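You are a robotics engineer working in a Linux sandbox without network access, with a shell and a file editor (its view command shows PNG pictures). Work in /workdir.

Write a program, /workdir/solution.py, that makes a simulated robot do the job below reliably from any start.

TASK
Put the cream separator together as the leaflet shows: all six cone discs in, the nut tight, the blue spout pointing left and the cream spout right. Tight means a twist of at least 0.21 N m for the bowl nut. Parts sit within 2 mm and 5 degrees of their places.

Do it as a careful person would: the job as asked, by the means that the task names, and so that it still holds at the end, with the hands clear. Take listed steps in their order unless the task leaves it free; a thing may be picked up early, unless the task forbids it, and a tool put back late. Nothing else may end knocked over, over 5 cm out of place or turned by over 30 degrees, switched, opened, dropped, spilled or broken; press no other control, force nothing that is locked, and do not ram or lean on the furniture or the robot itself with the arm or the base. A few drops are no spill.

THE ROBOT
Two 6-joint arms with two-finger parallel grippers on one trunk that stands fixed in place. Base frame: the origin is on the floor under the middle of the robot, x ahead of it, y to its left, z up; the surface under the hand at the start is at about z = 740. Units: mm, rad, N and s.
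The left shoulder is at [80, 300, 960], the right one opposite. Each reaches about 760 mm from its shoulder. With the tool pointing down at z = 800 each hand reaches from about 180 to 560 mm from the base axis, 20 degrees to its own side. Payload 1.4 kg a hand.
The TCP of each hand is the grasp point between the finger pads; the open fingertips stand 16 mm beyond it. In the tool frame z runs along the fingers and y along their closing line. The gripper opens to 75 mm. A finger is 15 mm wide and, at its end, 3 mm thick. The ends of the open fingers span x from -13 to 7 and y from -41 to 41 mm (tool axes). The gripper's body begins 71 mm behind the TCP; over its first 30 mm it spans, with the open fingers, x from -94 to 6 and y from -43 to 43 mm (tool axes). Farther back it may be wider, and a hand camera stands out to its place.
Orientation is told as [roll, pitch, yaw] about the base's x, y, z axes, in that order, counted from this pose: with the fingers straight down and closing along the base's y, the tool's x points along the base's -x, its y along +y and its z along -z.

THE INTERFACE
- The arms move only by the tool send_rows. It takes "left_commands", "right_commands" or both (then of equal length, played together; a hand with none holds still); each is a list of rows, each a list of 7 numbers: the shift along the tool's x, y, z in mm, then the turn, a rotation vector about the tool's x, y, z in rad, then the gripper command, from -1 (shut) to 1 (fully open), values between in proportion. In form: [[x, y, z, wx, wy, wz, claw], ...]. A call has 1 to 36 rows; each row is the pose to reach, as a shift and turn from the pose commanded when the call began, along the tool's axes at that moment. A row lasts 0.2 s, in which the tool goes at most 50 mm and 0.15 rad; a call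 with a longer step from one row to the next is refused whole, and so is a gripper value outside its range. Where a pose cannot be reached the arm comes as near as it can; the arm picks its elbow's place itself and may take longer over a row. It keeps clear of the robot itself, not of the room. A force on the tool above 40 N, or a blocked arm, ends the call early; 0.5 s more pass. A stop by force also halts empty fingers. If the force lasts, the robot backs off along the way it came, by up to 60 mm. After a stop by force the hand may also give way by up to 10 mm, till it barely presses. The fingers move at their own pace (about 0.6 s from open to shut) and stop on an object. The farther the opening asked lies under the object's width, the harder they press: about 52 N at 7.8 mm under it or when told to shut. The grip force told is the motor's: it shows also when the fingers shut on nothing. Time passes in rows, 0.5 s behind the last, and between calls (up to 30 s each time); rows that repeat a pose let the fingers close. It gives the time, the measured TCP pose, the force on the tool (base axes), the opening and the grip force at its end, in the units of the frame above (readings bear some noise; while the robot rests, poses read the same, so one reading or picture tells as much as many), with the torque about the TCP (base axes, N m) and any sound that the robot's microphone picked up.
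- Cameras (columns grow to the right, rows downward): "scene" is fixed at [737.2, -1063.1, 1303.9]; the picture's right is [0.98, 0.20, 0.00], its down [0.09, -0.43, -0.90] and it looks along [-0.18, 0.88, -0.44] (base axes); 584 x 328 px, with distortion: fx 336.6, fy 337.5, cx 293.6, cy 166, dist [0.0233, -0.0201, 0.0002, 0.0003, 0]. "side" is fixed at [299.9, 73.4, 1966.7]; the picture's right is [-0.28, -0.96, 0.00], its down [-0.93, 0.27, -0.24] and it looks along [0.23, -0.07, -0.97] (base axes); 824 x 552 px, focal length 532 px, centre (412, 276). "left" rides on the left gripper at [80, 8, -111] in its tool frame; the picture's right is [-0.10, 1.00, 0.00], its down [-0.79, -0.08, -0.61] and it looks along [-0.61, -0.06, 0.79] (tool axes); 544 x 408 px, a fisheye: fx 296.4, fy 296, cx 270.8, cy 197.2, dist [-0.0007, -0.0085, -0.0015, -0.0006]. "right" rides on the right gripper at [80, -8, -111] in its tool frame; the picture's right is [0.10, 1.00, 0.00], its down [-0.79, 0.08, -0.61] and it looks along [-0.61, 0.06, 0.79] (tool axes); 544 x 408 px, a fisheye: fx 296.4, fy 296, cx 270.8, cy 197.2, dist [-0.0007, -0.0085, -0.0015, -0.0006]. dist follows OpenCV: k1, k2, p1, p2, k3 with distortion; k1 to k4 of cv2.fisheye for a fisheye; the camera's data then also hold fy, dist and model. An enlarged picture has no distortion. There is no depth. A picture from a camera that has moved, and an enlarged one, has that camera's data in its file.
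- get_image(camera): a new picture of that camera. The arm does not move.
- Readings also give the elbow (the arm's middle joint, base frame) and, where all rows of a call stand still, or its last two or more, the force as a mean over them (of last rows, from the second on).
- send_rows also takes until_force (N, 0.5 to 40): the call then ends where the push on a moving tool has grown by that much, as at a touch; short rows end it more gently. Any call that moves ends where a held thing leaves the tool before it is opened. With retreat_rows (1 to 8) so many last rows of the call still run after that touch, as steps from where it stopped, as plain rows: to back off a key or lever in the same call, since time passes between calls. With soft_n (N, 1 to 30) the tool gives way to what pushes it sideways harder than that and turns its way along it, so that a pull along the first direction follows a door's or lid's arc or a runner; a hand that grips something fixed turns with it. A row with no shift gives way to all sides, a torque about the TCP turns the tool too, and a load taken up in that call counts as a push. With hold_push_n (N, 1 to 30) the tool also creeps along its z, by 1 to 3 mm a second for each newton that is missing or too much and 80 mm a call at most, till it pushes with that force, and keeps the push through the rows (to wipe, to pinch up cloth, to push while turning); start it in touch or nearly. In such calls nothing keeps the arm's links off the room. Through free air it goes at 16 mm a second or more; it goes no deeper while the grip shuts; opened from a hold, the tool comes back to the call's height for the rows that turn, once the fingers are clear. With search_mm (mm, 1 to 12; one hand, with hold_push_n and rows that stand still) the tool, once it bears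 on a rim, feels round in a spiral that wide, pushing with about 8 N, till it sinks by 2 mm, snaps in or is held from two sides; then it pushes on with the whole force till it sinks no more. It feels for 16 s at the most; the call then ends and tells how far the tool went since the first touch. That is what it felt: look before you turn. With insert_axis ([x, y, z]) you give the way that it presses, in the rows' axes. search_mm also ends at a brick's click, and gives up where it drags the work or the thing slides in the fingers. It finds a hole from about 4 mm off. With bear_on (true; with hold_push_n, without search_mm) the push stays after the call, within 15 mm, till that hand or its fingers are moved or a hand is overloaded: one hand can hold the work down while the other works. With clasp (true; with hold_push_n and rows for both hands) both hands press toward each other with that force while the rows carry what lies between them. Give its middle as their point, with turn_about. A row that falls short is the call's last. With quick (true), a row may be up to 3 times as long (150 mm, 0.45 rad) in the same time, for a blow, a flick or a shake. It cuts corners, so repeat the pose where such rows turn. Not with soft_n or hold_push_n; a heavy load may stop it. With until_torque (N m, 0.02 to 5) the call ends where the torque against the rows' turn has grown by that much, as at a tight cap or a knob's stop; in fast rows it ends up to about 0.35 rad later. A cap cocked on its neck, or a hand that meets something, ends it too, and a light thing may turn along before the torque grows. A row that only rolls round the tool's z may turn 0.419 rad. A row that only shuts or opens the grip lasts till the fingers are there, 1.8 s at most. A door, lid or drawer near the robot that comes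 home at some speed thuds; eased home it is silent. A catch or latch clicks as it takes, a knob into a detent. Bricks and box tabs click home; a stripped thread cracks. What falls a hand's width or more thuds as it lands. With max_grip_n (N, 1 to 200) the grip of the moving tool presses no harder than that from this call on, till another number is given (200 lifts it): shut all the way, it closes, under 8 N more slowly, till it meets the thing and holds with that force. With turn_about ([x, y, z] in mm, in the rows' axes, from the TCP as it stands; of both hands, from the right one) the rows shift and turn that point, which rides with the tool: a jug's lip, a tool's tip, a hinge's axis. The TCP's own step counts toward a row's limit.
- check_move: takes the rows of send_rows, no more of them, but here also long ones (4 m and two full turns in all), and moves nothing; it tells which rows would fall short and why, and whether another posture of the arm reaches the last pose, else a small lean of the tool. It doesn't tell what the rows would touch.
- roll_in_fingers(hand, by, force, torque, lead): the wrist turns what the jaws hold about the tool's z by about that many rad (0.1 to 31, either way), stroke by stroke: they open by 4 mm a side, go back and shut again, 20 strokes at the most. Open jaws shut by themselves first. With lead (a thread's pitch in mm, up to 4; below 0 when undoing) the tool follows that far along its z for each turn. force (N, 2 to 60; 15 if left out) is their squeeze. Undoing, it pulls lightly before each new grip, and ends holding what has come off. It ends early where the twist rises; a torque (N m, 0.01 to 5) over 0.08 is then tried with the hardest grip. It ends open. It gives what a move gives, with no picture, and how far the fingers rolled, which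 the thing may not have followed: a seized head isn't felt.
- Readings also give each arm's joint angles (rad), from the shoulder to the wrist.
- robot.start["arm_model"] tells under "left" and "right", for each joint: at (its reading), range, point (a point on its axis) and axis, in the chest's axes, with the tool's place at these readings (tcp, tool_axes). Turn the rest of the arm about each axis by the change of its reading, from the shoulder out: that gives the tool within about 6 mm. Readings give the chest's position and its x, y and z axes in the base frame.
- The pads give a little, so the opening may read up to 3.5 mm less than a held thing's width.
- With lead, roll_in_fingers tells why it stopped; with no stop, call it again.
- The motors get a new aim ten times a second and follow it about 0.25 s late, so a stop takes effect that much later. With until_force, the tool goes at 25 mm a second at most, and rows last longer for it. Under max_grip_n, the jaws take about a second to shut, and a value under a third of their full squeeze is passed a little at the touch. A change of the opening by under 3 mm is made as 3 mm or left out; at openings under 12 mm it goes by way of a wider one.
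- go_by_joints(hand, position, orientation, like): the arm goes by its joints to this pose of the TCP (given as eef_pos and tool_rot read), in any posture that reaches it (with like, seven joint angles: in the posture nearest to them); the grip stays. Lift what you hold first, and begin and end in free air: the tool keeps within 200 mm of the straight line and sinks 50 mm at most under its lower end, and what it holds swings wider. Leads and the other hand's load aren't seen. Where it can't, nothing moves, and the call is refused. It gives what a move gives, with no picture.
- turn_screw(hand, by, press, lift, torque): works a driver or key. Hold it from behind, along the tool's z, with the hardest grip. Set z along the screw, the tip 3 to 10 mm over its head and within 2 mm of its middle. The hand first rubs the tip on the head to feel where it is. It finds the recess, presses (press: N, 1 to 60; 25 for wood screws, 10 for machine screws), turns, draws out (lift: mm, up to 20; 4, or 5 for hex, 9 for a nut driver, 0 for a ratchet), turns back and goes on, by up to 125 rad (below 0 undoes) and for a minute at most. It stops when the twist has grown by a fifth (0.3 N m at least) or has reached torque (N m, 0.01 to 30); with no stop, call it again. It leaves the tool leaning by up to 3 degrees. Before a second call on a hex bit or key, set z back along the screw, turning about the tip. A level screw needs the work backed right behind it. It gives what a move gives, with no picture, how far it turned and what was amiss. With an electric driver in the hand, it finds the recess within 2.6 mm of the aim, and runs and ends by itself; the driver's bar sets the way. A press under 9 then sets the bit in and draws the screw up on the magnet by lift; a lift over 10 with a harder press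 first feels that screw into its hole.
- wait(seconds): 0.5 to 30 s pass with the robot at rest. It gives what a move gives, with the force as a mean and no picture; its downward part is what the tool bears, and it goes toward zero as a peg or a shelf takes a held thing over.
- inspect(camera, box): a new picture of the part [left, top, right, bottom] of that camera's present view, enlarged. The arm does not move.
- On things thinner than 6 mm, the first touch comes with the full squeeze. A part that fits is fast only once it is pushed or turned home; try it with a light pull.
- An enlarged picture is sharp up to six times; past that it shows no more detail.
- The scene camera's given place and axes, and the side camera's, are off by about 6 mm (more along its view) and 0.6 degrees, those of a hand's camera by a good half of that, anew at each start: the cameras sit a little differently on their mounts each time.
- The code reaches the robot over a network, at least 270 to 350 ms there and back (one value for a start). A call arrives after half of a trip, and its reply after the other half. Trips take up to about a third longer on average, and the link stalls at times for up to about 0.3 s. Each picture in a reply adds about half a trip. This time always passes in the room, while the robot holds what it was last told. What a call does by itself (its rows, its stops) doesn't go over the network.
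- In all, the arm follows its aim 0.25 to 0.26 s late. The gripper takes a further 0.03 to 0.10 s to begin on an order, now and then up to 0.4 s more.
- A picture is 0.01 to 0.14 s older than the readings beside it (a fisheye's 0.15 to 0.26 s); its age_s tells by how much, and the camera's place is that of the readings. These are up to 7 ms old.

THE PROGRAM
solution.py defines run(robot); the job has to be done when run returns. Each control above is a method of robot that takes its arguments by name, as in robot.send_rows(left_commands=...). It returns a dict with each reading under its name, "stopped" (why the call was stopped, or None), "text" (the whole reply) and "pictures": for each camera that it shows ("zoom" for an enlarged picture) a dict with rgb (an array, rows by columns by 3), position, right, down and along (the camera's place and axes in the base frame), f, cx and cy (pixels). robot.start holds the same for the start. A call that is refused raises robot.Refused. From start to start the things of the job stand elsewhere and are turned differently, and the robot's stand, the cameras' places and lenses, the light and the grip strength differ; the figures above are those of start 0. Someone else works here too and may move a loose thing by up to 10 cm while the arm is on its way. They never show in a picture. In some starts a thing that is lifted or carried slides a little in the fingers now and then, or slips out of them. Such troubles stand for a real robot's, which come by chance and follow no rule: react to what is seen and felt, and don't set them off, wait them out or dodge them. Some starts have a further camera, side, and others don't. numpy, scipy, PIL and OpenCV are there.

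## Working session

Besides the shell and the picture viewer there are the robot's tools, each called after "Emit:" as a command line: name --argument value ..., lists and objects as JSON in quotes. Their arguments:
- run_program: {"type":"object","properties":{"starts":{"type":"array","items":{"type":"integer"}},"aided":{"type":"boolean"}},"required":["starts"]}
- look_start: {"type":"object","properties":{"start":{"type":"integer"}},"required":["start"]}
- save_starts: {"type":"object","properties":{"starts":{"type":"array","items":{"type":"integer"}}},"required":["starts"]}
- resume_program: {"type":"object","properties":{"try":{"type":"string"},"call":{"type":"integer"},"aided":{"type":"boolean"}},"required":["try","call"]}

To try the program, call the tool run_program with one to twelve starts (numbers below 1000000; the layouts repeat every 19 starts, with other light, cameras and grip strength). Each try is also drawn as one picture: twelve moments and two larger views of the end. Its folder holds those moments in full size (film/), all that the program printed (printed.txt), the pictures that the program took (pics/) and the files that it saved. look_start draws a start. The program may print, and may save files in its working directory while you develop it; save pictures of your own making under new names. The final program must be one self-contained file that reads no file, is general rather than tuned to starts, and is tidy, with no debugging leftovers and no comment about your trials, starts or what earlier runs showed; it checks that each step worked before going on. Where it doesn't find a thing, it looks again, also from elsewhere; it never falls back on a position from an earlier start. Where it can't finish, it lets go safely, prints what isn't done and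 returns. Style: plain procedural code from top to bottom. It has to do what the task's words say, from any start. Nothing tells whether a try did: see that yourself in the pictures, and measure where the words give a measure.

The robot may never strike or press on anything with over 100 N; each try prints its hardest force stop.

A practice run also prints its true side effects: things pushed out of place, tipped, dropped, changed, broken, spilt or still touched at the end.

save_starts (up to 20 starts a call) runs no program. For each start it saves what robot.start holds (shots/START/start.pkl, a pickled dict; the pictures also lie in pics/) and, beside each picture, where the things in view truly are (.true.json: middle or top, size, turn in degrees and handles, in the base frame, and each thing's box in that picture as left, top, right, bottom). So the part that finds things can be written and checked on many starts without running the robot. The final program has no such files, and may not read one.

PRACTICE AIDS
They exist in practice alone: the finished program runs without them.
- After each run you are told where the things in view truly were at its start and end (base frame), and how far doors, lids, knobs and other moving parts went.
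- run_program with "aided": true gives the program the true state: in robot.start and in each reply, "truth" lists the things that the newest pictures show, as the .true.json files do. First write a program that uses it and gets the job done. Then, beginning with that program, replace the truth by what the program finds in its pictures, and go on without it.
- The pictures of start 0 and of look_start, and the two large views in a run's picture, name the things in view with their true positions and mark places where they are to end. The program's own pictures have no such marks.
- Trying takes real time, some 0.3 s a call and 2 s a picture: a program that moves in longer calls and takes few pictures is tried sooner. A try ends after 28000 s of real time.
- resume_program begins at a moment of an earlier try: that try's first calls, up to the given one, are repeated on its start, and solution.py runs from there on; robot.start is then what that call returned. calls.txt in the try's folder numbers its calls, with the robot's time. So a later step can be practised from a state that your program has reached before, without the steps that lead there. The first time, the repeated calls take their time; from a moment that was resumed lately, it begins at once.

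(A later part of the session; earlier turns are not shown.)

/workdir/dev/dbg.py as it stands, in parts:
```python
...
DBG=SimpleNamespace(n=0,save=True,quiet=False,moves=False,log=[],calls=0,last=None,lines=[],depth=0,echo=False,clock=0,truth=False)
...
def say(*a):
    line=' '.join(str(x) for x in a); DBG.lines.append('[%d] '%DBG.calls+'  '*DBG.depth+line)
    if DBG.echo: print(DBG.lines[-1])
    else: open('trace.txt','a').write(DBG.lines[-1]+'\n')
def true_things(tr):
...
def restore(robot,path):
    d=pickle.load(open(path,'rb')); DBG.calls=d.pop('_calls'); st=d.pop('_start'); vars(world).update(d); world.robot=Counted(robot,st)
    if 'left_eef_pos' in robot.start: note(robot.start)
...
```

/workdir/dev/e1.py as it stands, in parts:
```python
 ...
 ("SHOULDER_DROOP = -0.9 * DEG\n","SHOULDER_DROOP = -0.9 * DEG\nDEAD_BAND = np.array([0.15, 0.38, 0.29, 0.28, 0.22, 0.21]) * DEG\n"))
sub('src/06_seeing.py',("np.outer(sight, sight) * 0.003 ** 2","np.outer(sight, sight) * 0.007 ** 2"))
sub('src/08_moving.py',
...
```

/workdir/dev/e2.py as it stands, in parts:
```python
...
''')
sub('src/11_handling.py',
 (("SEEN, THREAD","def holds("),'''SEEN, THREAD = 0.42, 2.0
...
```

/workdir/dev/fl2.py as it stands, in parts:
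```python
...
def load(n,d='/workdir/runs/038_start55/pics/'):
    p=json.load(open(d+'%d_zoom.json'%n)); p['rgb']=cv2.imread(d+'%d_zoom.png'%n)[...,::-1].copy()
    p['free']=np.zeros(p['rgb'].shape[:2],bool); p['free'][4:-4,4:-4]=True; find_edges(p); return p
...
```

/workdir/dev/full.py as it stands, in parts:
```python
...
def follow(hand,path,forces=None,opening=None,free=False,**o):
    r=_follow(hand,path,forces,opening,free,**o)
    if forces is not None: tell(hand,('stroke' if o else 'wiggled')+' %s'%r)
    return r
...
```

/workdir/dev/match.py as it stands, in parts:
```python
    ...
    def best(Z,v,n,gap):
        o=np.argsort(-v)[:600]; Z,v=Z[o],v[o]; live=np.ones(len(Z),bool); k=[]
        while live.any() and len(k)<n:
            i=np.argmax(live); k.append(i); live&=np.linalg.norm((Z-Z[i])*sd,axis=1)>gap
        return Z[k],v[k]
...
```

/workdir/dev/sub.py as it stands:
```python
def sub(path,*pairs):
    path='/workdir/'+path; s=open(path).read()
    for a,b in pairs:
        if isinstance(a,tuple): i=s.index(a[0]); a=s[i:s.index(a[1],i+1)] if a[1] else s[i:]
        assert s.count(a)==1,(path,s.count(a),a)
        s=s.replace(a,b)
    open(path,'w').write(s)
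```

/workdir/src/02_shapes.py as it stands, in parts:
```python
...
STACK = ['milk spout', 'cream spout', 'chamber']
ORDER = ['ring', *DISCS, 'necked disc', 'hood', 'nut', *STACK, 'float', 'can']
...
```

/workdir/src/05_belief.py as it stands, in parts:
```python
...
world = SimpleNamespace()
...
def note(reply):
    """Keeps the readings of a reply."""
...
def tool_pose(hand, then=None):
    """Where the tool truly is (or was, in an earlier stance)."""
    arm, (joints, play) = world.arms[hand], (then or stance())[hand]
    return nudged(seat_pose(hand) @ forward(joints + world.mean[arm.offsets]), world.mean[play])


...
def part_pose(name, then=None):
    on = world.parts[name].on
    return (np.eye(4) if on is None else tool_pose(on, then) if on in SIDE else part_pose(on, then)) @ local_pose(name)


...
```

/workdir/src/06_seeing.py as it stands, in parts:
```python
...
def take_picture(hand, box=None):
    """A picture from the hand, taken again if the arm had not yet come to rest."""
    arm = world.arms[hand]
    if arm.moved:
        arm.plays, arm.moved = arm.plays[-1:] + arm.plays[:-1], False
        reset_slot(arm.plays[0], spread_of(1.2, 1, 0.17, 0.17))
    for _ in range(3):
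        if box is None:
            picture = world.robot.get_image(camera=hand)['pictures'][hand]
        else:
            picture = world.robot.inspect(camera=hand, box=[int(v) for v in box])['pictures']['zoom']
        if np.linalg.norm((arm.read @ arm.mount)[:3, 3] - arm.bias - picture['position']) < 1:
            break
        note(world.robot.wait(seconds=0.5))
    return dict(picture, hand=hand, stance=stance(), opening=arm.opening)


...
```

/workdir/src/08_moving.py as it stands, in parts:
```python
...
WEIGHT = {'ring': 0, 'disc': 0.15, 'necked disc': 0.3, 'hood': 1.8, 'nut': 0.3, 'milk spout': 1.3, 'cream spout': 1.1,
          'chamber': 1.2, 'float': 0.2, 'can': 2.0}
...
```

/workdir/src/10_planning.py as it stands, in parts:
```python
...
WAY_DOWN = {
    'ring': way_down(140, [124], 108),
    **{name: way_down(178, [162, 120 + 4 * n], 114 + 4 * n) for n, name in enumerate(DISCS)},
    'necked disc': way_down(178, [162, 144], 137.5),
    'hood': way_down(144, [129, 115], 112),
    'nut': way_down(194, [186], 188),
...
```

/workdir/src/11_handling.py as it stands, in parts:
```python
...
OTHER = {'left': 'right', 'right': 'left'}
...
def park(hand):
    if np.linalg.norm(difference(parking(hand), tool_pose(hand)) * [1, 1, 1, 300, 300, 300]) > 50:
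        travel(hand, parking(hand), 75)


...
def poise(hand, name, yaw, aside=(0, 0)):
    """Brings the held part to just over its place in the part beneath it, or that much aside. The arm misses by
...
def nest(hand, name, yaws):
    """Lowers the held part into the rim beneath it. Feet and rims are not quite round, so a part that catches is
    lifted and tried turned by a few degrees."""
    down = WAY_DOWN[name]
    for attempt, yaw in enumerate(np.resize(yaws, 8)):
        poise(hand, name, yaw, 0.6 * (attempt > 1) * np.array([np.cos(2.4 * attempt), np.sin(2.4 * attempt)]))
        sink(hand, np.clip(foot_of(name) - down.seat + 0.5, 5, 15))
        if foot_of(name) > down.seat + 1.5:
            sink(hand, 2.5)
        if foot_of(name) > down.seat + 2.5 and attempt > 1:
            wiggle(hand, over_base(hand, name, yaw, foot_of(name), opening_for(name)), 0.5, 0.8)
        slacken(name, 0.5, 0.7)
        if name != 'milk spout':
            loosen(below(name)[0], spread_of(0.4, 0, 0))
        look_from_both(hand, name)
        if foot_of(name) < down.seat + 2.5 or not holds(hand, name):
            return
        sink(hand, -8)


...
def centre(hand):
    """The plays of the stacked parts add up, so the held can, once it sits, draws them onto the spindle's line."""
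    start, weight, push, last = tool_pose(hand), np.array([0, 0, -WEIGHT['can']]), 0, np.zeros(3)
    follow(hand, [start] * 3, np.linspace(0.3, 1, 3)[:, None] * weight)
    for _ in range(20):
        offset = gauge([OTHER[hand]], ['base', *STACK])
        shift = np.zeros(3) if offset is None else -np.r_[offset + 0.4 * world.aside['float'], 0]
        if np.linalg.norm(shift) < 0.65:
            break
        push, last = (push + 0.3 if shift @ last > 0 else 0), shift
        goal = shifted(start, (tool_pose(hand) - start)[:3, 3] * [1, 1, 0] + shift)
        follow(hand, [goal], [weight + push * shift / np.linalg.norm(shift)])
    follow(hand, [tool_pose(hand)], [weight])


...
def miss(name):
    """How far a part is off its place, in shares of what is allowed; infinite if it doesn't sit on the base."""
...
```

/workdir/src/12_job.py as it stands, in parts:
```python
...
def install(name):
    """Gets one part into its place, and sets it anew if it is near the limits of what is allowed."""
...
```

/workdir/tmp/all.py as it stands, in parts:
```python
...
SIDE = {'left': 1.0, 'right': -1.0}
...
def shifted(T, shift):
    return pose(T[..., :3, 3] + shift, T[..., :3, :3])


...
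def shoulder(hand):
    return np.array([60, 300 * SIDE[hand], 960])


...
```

```bash
cd /workdir && grep -n "STOPPED" runs/052_start153/trace.txt runs/052_start143/trace.txt | grep -v torque | cut -c1-220; n=$(grep -n "STOPPED" runs/052_start153/trace.txt | grep -v torque | head -1 | cut -d: -f1); sed -n "$((n-14)),$((n+32))p" runs/052_start153/trace.txt | cut -c1-200; cat src/04_arm.py; grep -n "def reach_margin" -A14 src/*.py
```

```text
runs/052_start153/trace.txt:544:[481]     STOPPED stopped in row 7 (right hand): the force on the tool passed its limit at 40 N (the readings are from after the stop); the commanded pose is now the measured one
runs/052_start153/trace.txt:546:[483]     STOPPED stopped in row 3 (right hand): the force on the tool passed its limit at 40 N (the readings are from after the stop); the commanded pose is now the measured one
runs/052_start153/trace.txt:548:[486]     STOPPED stopped in row 3 (right hand): the force on the tool passed its limit at 40 N (the readings are from after the stop); the commanded pose is now the measured one
runs/052_start153/trace.txt:550:[488]     STOPPED stopped in row 6 (right hand): the force on the tool passed its limit at 40 N (the readings are from after the stop); the commanded pose is now the measured one
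runs/052_start143/trace.txt:374:[272]     STOPPED stopped in row 8 (left hand): the held thing left the tool; the commanded pose is now the measured one
runs/052_start143/trace.txt:600:[492]     STOPPED stopped in row 8 (left hand): the held thing left the tool; the commanded pose is now the measured one
[473]     see#271 r z nut fit 0.77 OK at [ 649.8 -149.8  922.3] axis [-0.3 -0. ] inno [0.3 0.9 5.8]
[473]     see#272 r z base fit 0.75 OK at [ 647.9 -153.4  741.2] axis [-0.3  0.1] inno [-1.4  0.8 -2. ]
[473]     see#273 r z hood fit 0.87 OK at [ 648.  -153.4  853.2] axis [-0.4  0. ] inno [-0.   0.1 -0.3]
[474]     see#274 l z base fit 0.77 OK at [ 647.4 -151.8  741.3] axis [-0.3 -0. ] inno [ 0.5  0.7 -1.2]
[474]     see#275 l z hood fit 0.83 OK at [ 648.3 -153.5  852.9] axis [-0.6  0.2] inno [-0.2 -0.2  0.3]
[474]     see#276 l z nut fit 0.45 OK at [ 636.  -134.9  923.4] axis [0.4 0.1] inno [  8.    4.2 -19.1]
[475]     TRUTH [{'name': 'bowl nut', 'centre': [645.0, -150.0, 925.0], 'size': [30.0, 30.0, 12.0], 'yaw': 71.0, 'tilt': 0, 'foot_top_z': [919.0, 931.0]}]
[475]   < tighten True
[475] < install True
[475] > make_ready chamber
[475]   PLAN chamber right tilt 66 head -10 cost 8.9 spot <[ 720. -340.  740.] y10> slack 9
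[475]   > take right chamber <[ -9. -33.  55.] y170>
[477]     see#277 r w chamber fit 0.78 OK at [ 812.8 -251.5  742.9] axis [-0.   0.2] inno [0.3 1.  5.5]
[479]     see#278 r z chamber fit 0.87 OK at [ 816.  -251.4  743.1] axis [-0.6  0.3] inno [ 0.7 -0.1  5.4]
[481]     STOPPED stopped in row 7 (right hand): the force on the tool passed its limit at 40 N (the readings are from after the stop); the commanded pose is now the measured one
[482]     ANCHOR right moved [ 3.3 -0.5  9.9] [ 0.2 -1.3 -0.2] adrift False
[483]     STOPPED stopped in row 3 (right hand): the force on the tool passed its limit at 40 N (the readings are from after the stop); the commanded pose is now the measured one
[484]     ANCHOR right moved [ 0.4  0.7 -3.2] [0. 0. 0.] adrift False
[486]     STOPPED stopped in row 3 (right hand): the force on the tool passed its limit at 40 N (the readings are from after the stop); the commanded pose is now the measured one
[487]     ANCHOR right moved [ 4.7 -0.6 10.2] [ 0.2 -2.2  0.1] adrift False
[488]     STOPPED stopped in row 6 (right hand): the force on the tool passed its limit at 40 N (the readings are from after the stop); the commanded pose is now the measured one
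[489]     ANCHOR right moved [ 3.1 -0.1  9.1] [ 0.1 -1.6 -0.1] adrift False
[490]     gripped r tcp [ 804.5 -282.4  800.6] open 4.8 F [-13.5  -0.3   2.7]
[493]     wait
[494]     see#279 r z chamber fit 0.91 OK at [ 813.3 -249.5  797.5] axis [-4.7 -0.6] inno [2.1 0.3 2. ]
[494]   < take True
[494]   > set_down right chamber <[ 720. -340.  740.] y10>
[496]     LETGO chamber [  75.2 -187.1    3. ] axis [-0.7  0.4]
[498]   PLAN chamber right tilt 55 head -10 cost 0.6 spot None slack 63
[498] < make_ready {hand=right grip=<[-21. -28.  56.] y150> cost=0.6 spot=None}
[498] > make_ready float
[498]   PLAN float right tilt 42 head -30 cost 1.4 spot None slack 155
[498] < make_ready {hand=right grip=<[-4.  2. 32.] y150> cost=1.4 spot=None}
[498] > make_ready can
[498]   PLAN can right tilt 60 head -36 cost 0.5 spot None slack 75
[498] < make_ready {hand=right grip=<[-55. -64.  79.] y128> cost=0.5 spot=None}
[498] CHECKPOINT milk spout clock 1299
[498] > install milk spout
[498]   > make_ready milk spout
[498]     > find_tube milk spout
[498]     TUBE {'cream spout', 'milk spout'}
[498]     PLAN milk spout right tilt 58 head 6 cost 3.1 spot None slack 17
[498]   < make_ready {hand=right grip=<[-59.  -9.  38.] y100> cost=3.1 spot=None}
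[498]   > take right milk spout <[-59.  -9.  38.] y100>
[501]     see#280 r w milk spout fit 0.70 OK at [705.7  27.3 740.2] axis [0.  0.2] yaw 85.9 inno [-1.2  0.5 -0.5]
[503]     see#281 r z milk spout fit 0.75 OK at [705.3  28.  740.1] axis [-0.1  0.1] yaw 85.8 inno [ 1.5  0.2 -0.9]
[509]     gripped r tcp [709.  -31.1 779.5] open 3.6 F [-3.9 -2.1  1.6]
# ---------------------------------------------------------------- the arms' geometry

UPPER_ARM, FOREARM, FOREARM_BEND = 264.0, np.hypot(60, 245), np.arctan2(-60, 245)
WRIST_TO_TCP = np.array([44, 0, 166.3])
CAMERA_ON_HAND = np.array([80.3, 8, -110.8])
JOINT_LOW = np.array([-2.5, -1.53, 0.04, -1.53, -1.53, -2.05])
JOINT_HIGH = np.array([2.5, 2.05, 3.05, 1.53, 1.53, 2.05])


def shoulder(hand):
    return np.array([60, 300 * SIDE[hand], 960])


def forward(joints):
    """The tool's pose, counted from the shoulder."""
    heading, lift, elbow, pitch, yaw, roll = joints
    swing = spin(2, heading)
    wrist = spin(1, lift + elbow + pitch)
    place = [20, 0, 0] + spin(1, lift)[:, 2] * UPPER_ARM + spin(1, lift + elbow) @ [-60, 0, 245] + wrist[:, 2] * 74
    axes = swing @ wrist @ spin(0, yaw) @ spin(2, roll)
    return pose(swing @ place + axes @ WRIST_TO_TCP, axes)


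def backward(T, least=0):
    """The joints for tool poses counted from the shoulder, and how far the arm could still stretch; where that is
    under the least, the joints fall short."""
    x, y, z = np.moveaxis(T[..., :3, 3] - T[..., :3, :3] @ WRIST_TO_TCP, -1, 0)
    heading = np.arctan2(y, x)
    M = spin(2, -heading) @ T[..., :3, :3]
    pitch = np.arctan2(M[..., 0, 2], M[..., 2, 2]) % (2 * np.pi)
    out, up = np.hypot(x, y) - 20 - 74 * np.sin(pitch), z - 74 * np.cos(pitch)
    span = np.hypot(out, up)
    kept = np.minimum(span, UPPER_ARM + FOREARM - least)
    bend = np.arccos(np.clip((kept ** 2 - UPPER_ARM ** 2 - FOREARM ** 2) / (2 * UPPER_ARM * FOREARM), -1, 1))
    lift = np.arctan2(out, up) - np.arctan2(FOREARM * np.sin(bend), UPPER_ARM + FOREARM * np.cos(bend))
    elbow = bend - FOREARM_BEND
    joints = [heading, lift, elbow, pitch - lift - elbow, -np.arcsin(np.clip(M[..., 1, 2], -1, 1)),
              np.arctan2(M[..., 1, 0], M[..., 1, 1])]
    return np.stack(joints, -1), UPPER_ARM + FOREARM - span


src/09_room.py:85:def reach_margin(hand, tools):
src/09_room.py-86-    """How far within the arm's reach and its joints' ranges these poses lie, on a scale like that of the gaps."""
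src/09_room.py-87-    joints, slack = joints_for(hand, tools)
src/09_room.py-88-    return np.minimum((slack - 4) / 2, 60 * (np.minimum(joints - JOINT_LOW, JOINT_HIGH - joints).min(-1) - 0.02))
src/09_room.py-89-
src/09_room.py-90-
src/09_room.py-91-def drawn_in(hand, T, least=0):
src/09_room.py-92-    """T, brought toward the shoulder by that much at least, and as far as the arm's reach demands."""
src/09_room.py-93-    way = (shoulder(hand) - T[:3, 3]) * [1, 1, 0]
src/09_room.py-94-    tries = shifted(T, np.arange(least, 300, 10)[:, None] * way / np.linalg.norm(way))
src/09_room.py-95-    return tries[np.argmax(joints_for(hand, tries)[1] > 6)]
src/09_room.py-96-
src/09_room.py-97-
src/09_room.py-98-def route(hand, goal, opening):
src/09_room.py-99-    """The stops on the way to a pose that best keeps the hand and its load off all things, and within reach."""
```

```bash
cd /workdir && sed -n 1,32p src/10_planning.py; sed -n 76,250p src/10_planning.py
```

```text
# ---------------------------------------------------------------- choosing grips

def way_to_grip(wall, low, top, opening, width, force, tilts, slant=0, lean=0):
    """wall: the radius at which the fingers pinch a wall (0: they take the part between them); low and top: the
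    heights of the fingers' lowest corner and of the gripped face's top; slant: how far the part may lean on its way
    over the spindle; lean: that of the wall."""
    return SimpleNamespace(wall=wall, low=low, top=top, opening=opening, width=width, force=force,
                           tilts=np.array(tilts) * DEG, slant=slant * DEG, lean=lean * DEG)


GRIP = {
    'ring': way_to_grip(33.8, -3, 4, 16, 4.3, 10, (40, 44, 47, 50), slant=16),
    'disc': way_to_grip(0, -6.5, 1, 75, 58.5, 15, (38, 42, 45, 48, 51), slant=10),
    'necked disc': way_to_grip(0, 20, 36, 45, 23.8, 20, (40, 45, 50, 55)),
    'hood': way_to_grip(0, 53, 67, 55, 32.8, 30, (45, 50, 55, 60, 64, 68, 71)),
    'nut': way_to_grip(0, 3.5, 12, 43, 27.4, 20, (40, 43, 46, 49), slant=6),
    'milk spout': way_to_grip(60, 24, 42, 16, 4.5, 200, (45, 50, 55, 58, 61)),
    'cream spout': way_to_grip(60, 24, 42, 16, 4.5, 200, (45, 50, 55, 58)),
    'chamber': way_to_grip(34.5, 42, 56, 16, 4.5, 200, (50, 55, 59, 63, 66)),
    'float': way_to_grip(0, 16, 25, 22, 11.5, 15, (42, 47, 51, 55, 58), slant=6),
    'can': way_to_grip(82.8, 66, 86, 28, 5, 200, (50, 55, 60, 65, 69, 74), lean=7),
}
FINGER_CORNER = np.array([6.7, 0, 15])
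TURNS = np.arange(36) * 10 * DEG


def way_down(hover, gates, seat, arrival=204):
    """Heights of a part's foot above the base's: where it is lined up for the last time, past each place where it may
    catch on the spindle (at the last of them it is let go), when it sits, and on arriving over the spindle."""
    return SimpleNamespace(arrival=arrival, hover=hover, gates=gates, seat=seat)



def slanted(kind, T, grips, angle):
    """The tool's poses for grips on a part at T, tilted further by the angle about the part's hole or its foot."""
    tools, pivot = T @ grips, carry_points(T, [0, 0, HEIGHT[kind] if kind in ON_SPINDLE else 0])
    yaw = np.arctan2(tools[..., 1, 2], tools[..., 0, 2])
    return pose(pivot, spin(2, yaw) @ spin(1, -angle) @ spin(2, -yaw)) @ shifted(tools, -pivot)


def effort(hand, kind, tools, highest, T, things, spare=0):
    """What it costs in risk to hold a part at T with the tool in these poses, and to rise to the highest ones."""
    margin = np.minimum(reach_margin(hand, tools), reach_margin(hand, highest)) + spare
    tips, rest = hand_balls(hand, GRIP[kind].opening)
    others = [(shape, P) for shape, P in things
              if shape == 'bar' or shape != 'board' and np.linalg.norm(P[:2, 3] - T[:2, 3]) > 15]
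    for poses in (tools, raised(tools, 35), raised(tools, 70)):
        near = margin > 0
        room = np.minimum(gap(poses[near], rest, things), gap(poses[near], tips, others, walls=False))
        margin[near] = np.minimum(margin[near], room - (1 if kind == 'float' else 4) + spare)
    return np.where(margin > 0, 6 / np.maximum(margin, 1e-3), np.inf) + 0.5 * joints_for(hand, tools)[0][..., 4] ** 2


def bench_effort(name, T, grips, things):
    """The effort of each hand's grips on a part at T; shallow grips cost more."""
    kind, tools = kind_of(name), T @ grips
    way = GRIP[kind]
    depth = (way.top - (grips @ np.r_[FINGER_CORNER, 1])[..., 2]) / (way.top - max(way.low, 0.3))
    shallow = np.where(depth > 0.45, 6 * np.maximum(0, 1 - depth), np.inf)
    return np.array([effort(hand, kind, tools, raised(tools, 30), T, things) for hand in SIDE]) + shallow


def base_effort(hand, name, grips, things, spare=0):
    """The effort of setting a part on the base with these grips."""
    kind, down, yaw = kind_of(name), WAY_DOWN[name], POINTING.get(name, 0.0)
    T, above = on_axis([down.seat, *down.gates][-1], yaw), on_axis(down.arrival, yaw)
    costs = []
    for slant in {0.0, GRIP[kind].slant / 2, GRIP[kind].slant}:
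        tools, highest = slanted(kind, T, grips, slant), slanted(kind, above, grips, slant + 4 * DEG)
        costs.append(effort(hand, kind, tools, highest, T, things, spare) + 0.1 * slant / DEG)
    return np.min(costs, 0)


def tube_effort(name, grips):
    """Rules out each hand's grips on a spout that come too near its tube."""
    if name not in POINTING:
        return np.zeros((2, *grips.shape[:2]))
    room = [gap(grips, np.vstack(hand_balls(hand, GRIP[name].opening)), [('tube', TUBE)], walls=False) for hand in SIDE]
    return np.where(np.array(room) > 8, 0, np.inf)


def free_spots(name, things):
    """Places on the bench where a part can be set down, and what it costs for each way that it may point there."""
    kind = kind_of(name)
    balls, found = part_balls(kind, np.eye(4)), []
    for spot in GRID[::4, ::4].reshape(-1, 2):
        if cv2.pointPolygonTest(world.bench, tuple(spot), True) > 0.8 * RADIUS[kind]:
            turns = TURNS if name in POINTING else np.zeros(1)
            room = gap(pose([*spot, TABLE], spin(2, turns)), balls, things, walls=False) - 6
            if room.max() > 0:
                found.append((pose([*spot, TABLE]), np.where(room > 0, 6 / np.maximum(room, 1e-3), np.inf) + 0 * TURNS))
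    return found


def plan(name):
    """The next move toward the base: a hand, its grip on the part, and the place on the bench where it is to go first
    (None for the base). Going by way of the bench turns a spout round, passes a part to the other hand, or gets it
    out of a corner before the parts that come earlier shut it in."""
    kind, T, now, then = kind_of(name), upright(part_pose(name)), obstacles(name), obstacles(name, ahead=True)
    grips = grips_of(kind, T[2, 3] < BOARD_TOP + 6 or world.parts[name].on == 'base' and kind in ('ring', 'disc'))
    own = tube_effort(name, grips)
    direct = 2 * np.array([base_effort(hand, name, grips, then) for hand in SIDE])
    direct = own + (direct if name in POINTING else direct.min(2, keepdims=True))
    costs, targets = bench_effort(name, T, grips, then) + direct, np.full(own.shape, None)
    picking = bench_effort(name, T, grips, now) + own
    awkward = costs.min() > (1e3 if world.parts[name].on == 'base' else 6)
    spots = free_spots(name, now) if awkward and np.isfinite(picking).any() else []
    if spots:
        steps = range(len(TURNS))
        places = [spot @ pose(axes=spin(2, yaw)) for spot, _ in spots for yaw in TURNS]
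        placing, taking = [np.stack([np.roll(efforts, -k, -1) + own for k in steps], 1).reshape(-1, *own.shape)
                           for efforts in (np.array([bench_effort(name, spot, grips, things) for spot, _ in spots])
                                           for things in (now, then))]
        holding = direct
        for _ in range(3):
            onward = 3 + (taking + holding).min((1, 2, 3)) + np.ravel([cost for _, cost in spots])
            relay = placing + onward[:, None, None, None]
            holding = np.minimum(direct, relay.min(0))
        targets = np.where(picking + relay.min(0) < costs, relay.argmin(0), None)
        costs = np.minimum(costs, picking + relay.min(0))
    best = np.unravel_index(np.argmin(costs), own.shape)
    if not np.isfinite(costs[best]):
        return None
    return SimpleNamespace(hand=list(SIDE)[best[0]], grip=grips[best[1:]], cost=costs[best],
                           spot=None if targets[best] is None else places[targets[best]])


def far_holds(kind):
    """Holds for drawing a part nearer: the tool's pose in the part's frame, the opening, and a cost. The fingers
    pinch the part short of its middle, or, shut, hook over the near side of its rim."""
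    way, found = GRIP[kind], []
    for tilt in way.tilts[-3:] if kind != 'chamber' else []:
        for side in (1, -1) if way.wall else (0,):
            T = grip_pose(kind, tilt, side, True)
            corner = carry_points(T, FINGER_CORNER)
            depth = min(11, way.top - corner[2])
            for share in (0, 0.15, 0.3, 0.45) if depth > 5 else ():
                ends = -share * (way.wall or way.width / 2) - np.array([0, depth * np.tan(tilt)])
                across = np.sqrt(np.maximum(0, way.wall ** 2 - ends ** 2))
                shift = np.array([ends[0], side * across.mean(), way.top - depth]) - corner
                found.append((shifted(T, shift), min(75, way.opening + np.ptp(across)), 10 * share))
    if kind in ('chamber', *POINTING):
        tips, rim = hand_balls('left', 0)[0], SECTION[kind][np.abs(SECTION[kind][:, 1] - way.top) < 1, 0][1]
        for tilt in np.arange(40, 76, 5) * DEG:
            for roll in np.array([-105, -80, -55, 0, 55, 80, 105]) * DEG:
                axes = tool_axes(tilt, 0) @ spin(2, roll)
                for inset in (8, 13, 18):
                    places = np.array([[inset - rim, 0, way.top - depth] for depth in range(-8, 12)])
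                    tools = pose(places - axes @ [1, 0, 15], axes)
                    free = np.argmax(np.r_[gap(tools, tips, [(kind, np.eye(4))], walls=False), -1] < 0)
                    found.append((tools[free - 1], 0, 10 / max(1, free - 7) + 12 / inset))
    return found


def plan_drawing(name, distance):
    """The hand, hold and opening that best draw a part by that distance toward the robot; None if there are none."""
    kind, T, things = kind_of(name), upright(part_pose(name)), obstacles(name)
    turns, best = pose(axes=spin(2, TURNS)), None
    ways = -distance * (T @ turns)[:, :3, 0]
    room = gap(shifted(np.tile(T, (len(TURNS), 1, 1)), ways), part_balls(kind, np.eye(4)), things, walls=False)
    for hold, opening, cost in far_holds(kind):
        tools = T @ turns @ hold
        for hand in SIDE:
            tips, rest = hand_balls(hand, opening)
            margin = np.minimum(reach_margin(hand, tools), reach_margin(hand, raised(tools, 25)))
            for poses in (tools, raised(tools, 30), shifted(tools, ways)):
                near = margin > 0
                clear = np.minimum(gap(poses[near], rest, things + solids(kind, T)), gap(poses[near], tips, things))
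                margin[near] = np.minimum(margin[near], clear - 4)
            costs = np.where(margin > 0, cost + 6 / np.maximum(margin, 1e-3) + np.maximum(0, 5 - room), np.inf)
            if costs.min() < (best.cost if best else np.inf):
                best = SimpleNamespace(hand=hand, grip=turns[costs.argmin()] @ hold, opening=opening,
                                       way=ways[costs.argmin()], cost=costs.min())
    return best


def cup_tool(grips, yaw, way, height=0):
    """The tool's poses that have the milk spout over the hood, ready to catch its neck when drawn along the way."""
    place = part_pose('hood')[:3, 3] + 25 * way + [0, 0, 45 + height]
    return slanted('milk spout', pose(place, spin(2, yaw)), grips, 12 * DEG)


def plan_cupping():
    """The hand, grip and turn with which the milk spout best goes over the hood to draw it nearer; None if none do."""
    cup, best = 'milk spout', None
    grips, balls, things = grips_of(cup, True), part_balls(cup, np.eye(4)), obstacles(cup)
    picking = bench_effort(cup, upright(part_pose(cup)), grips, things) + tube_effort(cup, grips)
    others = [(shape, T) for shape, T in things if shape != 'hood']
    for hand, costs in zip(SIDE, picking):
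        home = (shoulder(hand) - part_pose('hood')[:3, 3]) * [1, 1, 0]
        for veer, yaw in product(np.array([-35, 0, 35]) * DEG, TURNS):
            way = spin(2, veer) @ home / np.linalg.norm(home)
            tools = cup_tool(grips, yaw, way)
            total = costs + effort(hand, cup, tools, raised(tools, 30), part_pose('hood'), things) + abs(veer)
            near = np.isfinite(total)
            for drawn_by in (0, 55):
                cups = shifted(tools[near] @ np.linalg.inv(grips[near]), drawn_by * way)
                total[near] += 3 / np.maximum(gap(cups, balls, others, walls=False) - 2, 1e-3)
            if total.min() < (best.cost if best else 50):
                grip = grips.reshape(-1, 4, 4)[total.argmin()]
                best = SimpleNamespace(hand=hand, grip=grip, yaw=yaw, way=way, cost=total.min())
    return best
```

```bash
cd /workdir && grep -n "wait" runs/052_start165/trace.txt | awk -F'[][]' '{print $2}' | tr '\n' ' ' | cut -c1-700; echo; n=$(grep -n "wait" runs/052_start165/trace.txt | sed -n 20p | cut -d: -f1); sed -n "$((n-6)),$((n+12))p" runs/052_start165/trace.txt | cut -c1-170; for s in 143 153 168 169 170; do grep -c wait runs/052_start$s/trace.txt; done; grep -n "wait" dev/dbg.py; cat > /tmp/b.py <<'E'
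import pickle,glob,numpy as np
for s in (165,168,169,170,143,153):
    f=sorted(glob.glob('/workdir/runs/052_start%d/world_*.pkl'%s))[0]
    w=pickle.load(open(f,'rb'))
    print(s,[np.round(w['arms'][h].bias,2) for h in ('left','right')])
E
python /tmp/b.py
```

```text
19 21 23 26 28 30 35 37 39 48 50 52 63 65 69 71 73 76 78 80 86 88 90 94 96 98 104 106 108 117 119 121 134 136 138 166 168 170 184 186 188 193 195 197 206 208 210 218 220 222 232 234 236 240 242 244 247 249 251 256 258 260 264 266 268 275 277 279 288 290 292 303 305 307 324 326 328 332 334 336 339 341 343 348 350 352 355 357 366 368 370 382 384 386 392 394 396 401 403 405 416 418 420 428 430 432 462 464 466 474 476 478 490 492 494 498 500 502 526 528 530 553 555 557 586 588 590 619 621 623 647 649 651 660 662 664 680 682 684 688 695 697 699 707 709 711 721 723 725 729 731 733 736 738 740 746 748 750 759 761 763 775 777 779 783 785 787 793 795 797 811 813 815 820 822 824 831 833 835 840 842 84

[69]     wait
[71]     wait
[73]     wait
[73]     see#16 l w disc 1 fit 0.76 OK at [457.3 372.5 759.6] axis [0.1 0. ] inno [ 0.7 -0.5  5. ]
[76]     wait
[78]     wait
[80]     wait
[80]     see#17 l z disc 1 fit 0.79 OK at [457.2 372.2 759.7] axis [-0.6 -0.3] inno [-0.6 -0.6  0.7]
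[83]     gripped l tcp [450.5 370.1 768.9] open 59.0 F [ 0.8  0.  -0.1]
[86]     wait
[88]     wait
[90]     wait
[90]     see#18 l z disc 1 fit 0.90 OK at [458.5 373.4 801.4] axis [-0.8 -0.3] inno [0.5 0.2 0.4]
[90]   < take True
[90]   > set_on left disc 1
[94]     wait
[96]     wait
[98]     wait
[98]     see#19 l z disc 1 fit 0.95 OK at [647.   50.  940.4] axis [ 0.1 -0.2] inno [-0.  -0.1  0.9]
0
1
1
5
1
63:            if k=='wait': say('wait')
165 [array([0.18, 1.78, 1.16]), array([1.14, 0.3 , 0.01])]
168 [array([1.45, 0.71, 0.04]), array([ 0.92, -0.23,  0.26])]
169 [array([-1.41, -0.14,  0.31]), array([-0.51,  0.31, -0.13])]
170 [array([0.74, 0.76, 0.49]), array([ 0.7 , -0.11,  0.24])]
143 [array([ 0.31, -1.28, -0.19]), array([-0.3 , -0.89,  0.02])]
153 [array([-1.3 , -0.02,  0.22]), array([-0.7 ,  0.39,  0.04])]
```

```bash
cd /workdir && for p in milk cream chamber can; do echo == $p; V=1 python dev/nest2.py $p 052 2>&1 | cut -c1-150 | head -24; done
```

```text
== milk
052 143 l OK  po [ 0.5 -0.1] h11.0 ax [-0.1 -0.0] | [ 0.7 -1.0] h 0.1 ax [-0.2  0.1] go [ 1.0 -0.2] h0.7
052 153 r OK  po [0.1 0.0] h 7.3 ax [-0.0  0.1] | [ 1.5 -0.4] h 4.7 | [ 1.8 -0.2] h 2.0 ax [-0.2  0.2] go [ 1.6 -0.1] h1.8
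052 153 r OK  po [-0.4  0.7] h10.4 ax [-0.1  0.0] | [0.3 0.4] h 2.6 | [0.4 0.7] h 0.6 ax [-0.2 -0.0] go [0.2 0.7] h1.0
052 165 l OK  po [-0.2 -0.2] h 7.5 ax [ 0.1 -0.1] | [-0.4 -0.0] h 2.1 | [-0.6  0.2] h 0.7 ax [-0.0 -0.1] go [-0.6 -0.2] h1.3
052 168 r OK  po [-0.0  0.1] h 9.1 ax [-0.1 -0.0] | [1.1 1.5] h 3.2 | [1.5 0.8] h 0.6 ax [-0.3 -0.1] go [1.0 0.8] h1.1
052 169 r OK  po [ 0.2 -0.4] h 9.9 ax [-0.3 -0.3] | [ 1.7 -1.0] h 1.3 ax [-0.5 -0.4] go [ 1.5 -0.5] h1.5
052 169 r OK  po [ 0.3 -0.1] h 9.3 ax [-0.1 -0.1] | [1.1 0.5] h 3.1 | [0.9 0.0] h 0.5 ax [-0.4 -0.2] go [0.6 0.1] h0.8
052 170 r OK  po [-0.8 -0.0] h 8.9 ax [-0.1  0.2] | [-0.3 -0.1] h 3.5 | [-0.7  0.0] h 0.7 ax [-0.4  0.0] go [-0.9  0.8] h1.1
milk ok 8 poised mean [-0.04, -0.0] sd [0.4 0.3] sunk median [0.9, -0.05] sd [0.7 0.8] drift [0.75, -0.2] go [0.55, 0.18]
== cream
052 143 l OK  po [-0.6 -0.2] h 8.3 ax [-0.0  0.0] | [-0.9  0.7] h 0.3 ax [-0.1  0.1] go [-0.2  0.6] h0.2
052 153 r OK  po [-0.4  0.0] h10.8 ax [0.0 0.0] | [0.4 0.0] h 0.8 ax [0.0 0.0] go [0.8 0.4] h0.8
052 153 r OK  po [-0.4  0.5] h 9.2 ax [-0.1 -0.0] | [0.6 0.6] h 0.4 ax [-0.1  0.1] go [1.3 0.3] h0.7
052 165 l OK  po [0.0 0.5] h 4.7 ax [0.3 0.2] | [-0.2  0.6] h 1.2 ax [0.2 0.2] go [-0.4  0.2] h1.7
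052 168 r OK  po [ 0.1 -0.4] h 8.4 ax [-0.0  0.2] | [0.5 0.4] h 2.8 | [0.2 0.0] h 0.3 ax [-0.4  0.1] go [0.3 0.0] h0.3
052 169 r OK  po [0.2 1.4] h 9.3 ax [-0.2 -0.0] | [0.4 0.7] h 2.5 | [0.4 0.6] h 0.4 ax [-0.3 -0.0] go [0.4 0.5] h0.8
052 169 r OK  po [ 0.3 -0.3] h 8.4 ax [ 0.0 -0.1] | [-0.3 -0.7] h 1.8 | [-0.4 -1.1] h 0.2 ax [-0.3 -0.2] go [-0.7  0.6] h0.8
052 170 r OK  po [-0.3 -0.2] h 8.8 ax [-0.1  0.1] | [ 0.0 -0.5] h 2.5 | [-0.3  0.1] h-0.1 ax [-0.3  0.0] go [-0.2  0.4] h0.5
cream ok 8 poised mean [-0.14, 0.16] sd [0.3 0.6] sunk median [0.2, 0.5] sd [0.5 0.5] drift [0.25, 0.05] go [0.16, 0.37]
== chamber
052 143 r     po [ 1.0 -1.7] h 6.8 ax [0.2 0.2] | [ 1.2 -0.9] h 6.6 | [ 0.8 -0.4] h 6.4 ax [-0.6 -0.2]
052 143 r     po [ 0.0 -1.0] h 8.9 ax [-0.7 -0.2] | [3.4 1.0] h 5.6 | [3.6 1.5] h 5.5 ax [-1.8 -0.8]
052 143 r     po [ 0.3 -1.0] h10.1 ax [-1.0 -0.3] | [ 1.2 -0.6] h 4.1 | [ 1.4 -0.7] h 3.6 ax [-1.5 -0.7]
052 143 r     po [0.8 0.3] h10.0 ax [-1.1 -0.4] | [1.7 0.7] h 3.9 | [1.7 0.8] h 3.7 ax [-1.6 -0.8]
052 143 r     po [-0.8  0.3] h 8.7 ax [-1.3 -0.4] | [0.5 0.7] h 4.7 | [0.6 1.0] h 4.6 ax [-1.9 -0.8]
052 143 r OK  po [ 1.1 -1.0] h 9.9 ax [-2.2 -1.0] | [1.7 0.1] h 2.6 | [ 2.3 -0.2] h 2.6 ax [-2.7 -1.3] go [-0.7  0.2] h2.2
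052 153 r     po [-0.5  0.4] h 7.4 ax [-0.1 -0.2] | [1.0 0.5] h 3.6 | [1.1 0.9] h 3.2 ax [-0.5 -0.3]
052 153 r     po [ 0.2 -0.6] h 8.8 ax [ 0.1 -0.0] | [ 0.6 -0.3] h 4.7 | [ 0.1 -0.4] h 4.3 ax [-0.4 -0.1]
052 153 r     po [ 0.3 -0.6] h 7.0 ax [-0.2  0.0] | [5.6 0.9] h 6.1 | [7.0 1.4] h 6.0 ax [-2.0 -0.4]
052 153 r     po [0.3 0.8] h12.3 ax [-0.2 -0.1] | [4.2 1.1] h 5.0 | [3.9 1.1] h 4.4 ax [-1.6 -0.4]
052 153 r OK  po [-0.9 -0.7] h 5.2 ax [0.0 0.0] | [-0.5 -0.3] h 2.1 | [-0.5 -0.3] h 1.6 ax [-0.2 -0.0] go [-0.6 -0.4] h1.8
052 165 r     po [ 0.3 -0.2] h 8.0 ax [-2.8 -1.0] | [0.7 0.8] h 3.5 | [1.2 0.6] h 3.7 ax [-3.6 -1.4]
052 165 r     po [-0.2 -0.7] h 9.3 ax [-2.6 -1.4] | [1.1 0.0] h 3.8 | [1.6 0.7] h 4.1 ax [-3.4 -1.8]
052 165 r     po [-0.4 -0.6] h 8.6 ax [-2.6 -0.5] | [2.3 0.8] h 4.5 | [2.2 0.7] h 4.4 ax [-3.4 -0.9]
052 165 r OK  po [ 0.1 -0.4] h 8.9 ax [-2.7 -1.1] | [1.7 0.9] h 4.2 | [1.8 1.1] h 4.3 ax [-3.3 -1.4] go [-0.9 -0.1] h2.0
052 168 r     po [0.7 0.0] h10.6 ax [-0.3 -0.3] | [1.6 0.8] h 4.4 | [1.8 0.6] h 4.2 ax [-0.7 -0.4]
052 168 r     po [ 0.0 -0.5] h 8.3 ax [0.1 0.0] | [3.6 0.3] h 5.8 | [6.1 0.7] h 5.9 ax [-1.4 -0.4]
052 168 r OK  po [ 0.3 -0.5] h 9.3 ax [ 0.1 -0.0] | [ 0.1 -0.7] h 1.3 ax [-0.1 -0.2] go [0.0 0.0] h1.3
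052 169 r OK  po [ 0.0 -0.1] h10.9 ax [-0.1 -0.2] | [ 0.2 -0.2] h 0.3 ax [-0.2 -0.2] go [-0.1  0.1] h0.4
052 170 r     po [0.3 0.1] h 9.1 ax [-0.1  0.2] | [2.0 0.9] h 3.4 | [2.1 0.8] h 3.2 ax [-0.6  0.1]
052 170 r OK  po [ 0.4 -0.6] h 9.0 ax [-0.1  0.1] | [ 0.5 -0.2] h 2.0 | [ 0.6 -0.4] h 0.1 ax [-0.4 -0.1] go [0.3 0.3] h0.7
chamber ok 4 poised mean [-0.05, -0.48] sd [0.5 0.2] sunk median [0.15, -0.25] sd [0.4 0.2] drift [0.15, 0.15] go [-0.1, -0.0]
chamber caught 12 poised mean [0.22, -0.29] sd [0.5 0.7] sunk median [1.65, 0.7] sd [1.5 0.6] drift [1.4, 0.6]
== can
052 143 r     po [0.0 1.6] h12.3 ax [ 0.0 -0.4] | [1.2 2.1] h 4.2 | [1.8 1.8] h 4.1 ax [-0.8 -0.8]
052 143 r     po [0.4 0.3] h11.4 ax [-0.3 -0.3] | [1.0 0.7] h 5.7 | [1.3 1.2] h 5.1 ax [-0.8 -0.6]
052 143 r OK  po [-0.7 -1.2] h11.5 ax [ 0.0 -0.0] | [-0.1 -0.3] h 0.0 ax [-0.1 -0.2] go [-3.9  2.9] h-2.0
052 153 r OK  po [0.0 0.9] h11.6 ax [-0.2 -0.0] | [0.1 0.3] h 0.5 ax [-0.2 -0.0] go [-1.0  1.2] h-1.2
052 165 r OK  po [ 0.0 -0.5] h10.6 ax [-0.2 -0.0] | [0.0 0.5] h 1.7 | [0.1 0.6] h 0.5 ax [-0.5 -0.2] go [2.6 0.7] h-1.3
052 168 r OK  po [-0.3  0.3] h12.2 ax [0.0 0.4] | [-0.2  0.7] h 0.1 ax [-0.3  0.3] go [-2.6 -1.7] h-1.8
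052 169 r OK  po [0.4 0.3] h11.4 ax [-0.2 -0.1] | [ 0.3 -0.4] h 0.4 ax [-0.2 -0.1] go [-1.0  1.2] h-1.2
052 170 r OK  po [-0.5  0.4] h13.8 ax [ 0.1 -0.0] | [-0.5  0.8] h 0.4 ax [-0.0 -0.0] go [-2.1 -0.7] h-0.9
can ok 6 poised mean [-0.18, 0.03] sd [0.4 0.7] sunk median [-0.05, 0.4] sd [0.2 0.5] drift [0.05, 0.4] go [-1.33, 0.6]
can caught 2 poised mean [0.2, 0.95] sd [0.2 0.7] sunk median [1.1, 1.4] sd [0.1 0.7] drift [0.9, 0.45]
```

```bash
cd /workdir && mkdir -p tmp/v7 && cp src/*.py tmp/v7/ && cat > /tmp/e.py <<'E'
from sub import sub
sub('src/11_handling.py',
('''    """Lowers the held part into the rim beneath it. Feet and rims are not quite round, so a part that catches is
    lifted and tried turned by a few degrees."""
    down = WAY_DOWN[name]
    for attempt, yaw in enumerate(np.resize(yaws, 8)):
        poise(hand, name, yaw, 0.6 * (attempt > 1) * np.array([np.cos(2.4 * attempt), np.sin(2.4 * attempt)]))
''','''    """Lowers the held part into the rim beneath it, aiming short, as the arm slides outward when it presses down.
    Feet and rims are not quite round, so a part that catches is lifted and tried turned by a few degrees."""
    down, outward = WAY_DOWN[name], (part_pose('base')[:3, 3] - shoulder(hand))[:2]
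    for attempt, yaw in enumerate(np.resize(yaws, 9)):
        short = (1.2 if attempt or name == 'chamber' else 0.3) * outward / np.linalg.norm(outward)
        around = 0.5 * (attempt > 2) * np.array([np.cos(2.4 * attempt), np.sin(2.4 * attempt)])
        poise(hand, name, yaw, around - short)
'''),
('''    """The plays of the stacked parts add up, so the held can, once it sits, draws them onto the spindle's line."""
    start, weight, push, last = tool_pose(hand), np.array([0, 0, -WEIGHT['can']]), 0, np.zeros(3)
    follow(hand, [start] * 3, np.linspace(0.3, 1, 3)[:, None] * weight)
    for _ in range(20):
        offset = gauge([OTHER[hand]], ['base', *STACK])
        shift = np.zeros(3) if offset is None else -np.r_[offset + 0.4 * world.aside['float'], 0]
        if np.linalg.norm(shift) < 0.65:
            break
        push, last = (push + 0.3 if shift @ last > 0 else 0), shift
        goal = shifted(start, (tool_pose(hand) - start)[:3, 3] * [1, 1, 0] + shift)
        follow(hand, [goal], [weight + push * shift / np.linalg.norm(shift)])
    follow(hand, [tool_pose(hand)], [weight])
''','''    """The plays of the stacked parts add up, so the held can, once it sits, draws them toward the spindle's line:
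    first the cream spout, then the chamber with the float in it."""
    start, weight = tool_pose(hand), np.array([0, 0, -WEIGHT['can']])
    follow(hand, [start] * 3, np.linspace(0.3, 1, 3)[:, None] * weight)
    for names, beside, within in ((STACK[:2], 0, 1.1), (STACK, 0.4 * world.aside['float'], 0.65)):
        push, last = 0, np.zeros(3)
        for _ in range(18):
            offset = gauge([OTHER[hand]], ['base', *names])
            shift = np.zeros(3) if offset is None else -np.r_[offset + beside, 0]
            if np.linalg.norm(shift) < within:
                break
            push, last = (push + 0.3 if shift @ last > 0 else 0), shift
            goal = shifted(start, (tool_pose(hand) - start)[:3, 3] * [1, 1, 0] + shift)
            follow(hand, [goal], [weight + push * shift / np.linalg.norm(shift)])
    follow(hand, [tool_pose(hand)], [weight])
'''))
sub('src/06_seeing.py',
('''        if np.linalg.norm((arm.read @ arm.mount)[:3, 3] - arm.bias - picture['position']) < 1:
            break
        note(world.robot.wait(seconds=0.5))
''','''        place = (arm.read @ arm.mount)[:3, 3]
        if np.linalg.norm(place - arm.bias - picture['position']) < 1:
            break
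        note(world.robot.wait(seconds=0.5))
        if np.linalg.norm((arm.read @ arm.mount)[:3, 3] - place) < 0.3:
            break
'''))
E
cd dev && PYTHONPATH=. python /tmp/e.py; cd ..; cat > dev/rc.py <<'E'
import glob
def run(robot):
    at=np.array(robot.start['right_eef_pos']); best=None
    for f in glob.glob('/workdir/runs/052_start*/world_*.pkl'):
        w=pickle.load(open(f,'rb')); e=sum(np.abs(w['arms'][h].read[:3,3]-robot.start[h+'_eef_pos']).sum() for h in SIDE)
        if best is None or e<best[0]: best=(e,f)
    restore(robot,best[1]); say('RESTORED',best); DBG.save=False
    for name in ORDER:
        if miss(name)>1e3 and name not in ORDER[:10]: install(name)
    for h in SIDE: park(h)
    for k in (1,2,3): say('END',STACK[k-1],gauge(['left'],['base',*STACK[:k]]),gauge(['right'],['base',*STACK[:k]]))
_gauge2=gauge
def gauge(h,ns):
    r=_gauge2(h,ns)
    if DBG.truth: say('   true',' | '.join('%s %s'%(k,T[:2,3].round(1)) for k,T,t in true_things(DBG.truth) if k in ORDER[10:]))
    return r
E
dev/mk.sh dev/full.py dev/rc.py
```

```text
(no output)
```

Emit:
resume_program --try "052_start170" --call 533 --aided true

```text
start 170: the program ran to its end; ended at 1841 s after 187 calls; force stops 0; side effects: none; picture: runs/055_start170/film.png
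truly, at the start (base frame, mm): sealing ring middle [416.0, 337.0, 762.0], turned -84.0 degrees; cone disc middle [425.0, 250.0, 769.0], turned -84.0 degrees; cone disc middle [434.0, 162.0, 769.0], turned -84.0 degrees; cone disc middle [442.0, 75.0, 769.0], turned -84.0 degrees; cone disc middle [506.0, 346.0, 769.0], turned -84.0 degrees; cone disc middle [514.0, 259.0, 769.0], turned -84.0 degrees; cone disc middle [523.0, 171.0, 769.0], turned -84.0 degrees; necked disc middle [532.0, 84.0, 778.0], turned -84.0 degrees; bowl hood middle [487.0, -72.0, 773.0], turned -28.0 degrees; milk spout middle [660.0, 46.0, 770.0], turned -87.0 degrees; cream spout middle [425.0, -314.0, 761.0], turned -92.0 degrees; float chamber middle [739.0, -239.0, 768.0], turned -20.0 degrees; float middle [430.0, -468.0, 752.0], turned 76.0 degrees; milk can middle [721.0, -487.0, 783.0], turned -80.0 degrees; bowl nut middle [480.0, -169.0, 746.0], turned 69.0 degrees; peg board middle [474.0, 211.0, 760.0], turned -84.0 degrees
truly, at the end (base frame, mm): bowl hood middle [595.0, -101.0, 885.0], turned -44.0 degrees; milk spout middle [596.0, -63.0, 870.0], turned 90.0 degrees; cream spout middle [597.0, -137.0, 897.0], turned -88.0 degrees; float chamber middle [595.0, -100.0, 940.0], turned 2.0 degrees; float middle [595.0, -101.0, 950.0], turned 136.0 degrees; milk can middle [595.0, -100.0, 1003.0], turned -36.0 degrees; bowl nut middle [595.0, -100.0, 925.0], turned -162.0 degrees; peg board middle [474.0, 211.0, 760.0], turned -84.0 degrees
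truly, parts that move: separator crank turns from 0 (shut) to 360 (open) degrees: -0 at the start, -0 to -0 on the way, -0 at the end
```

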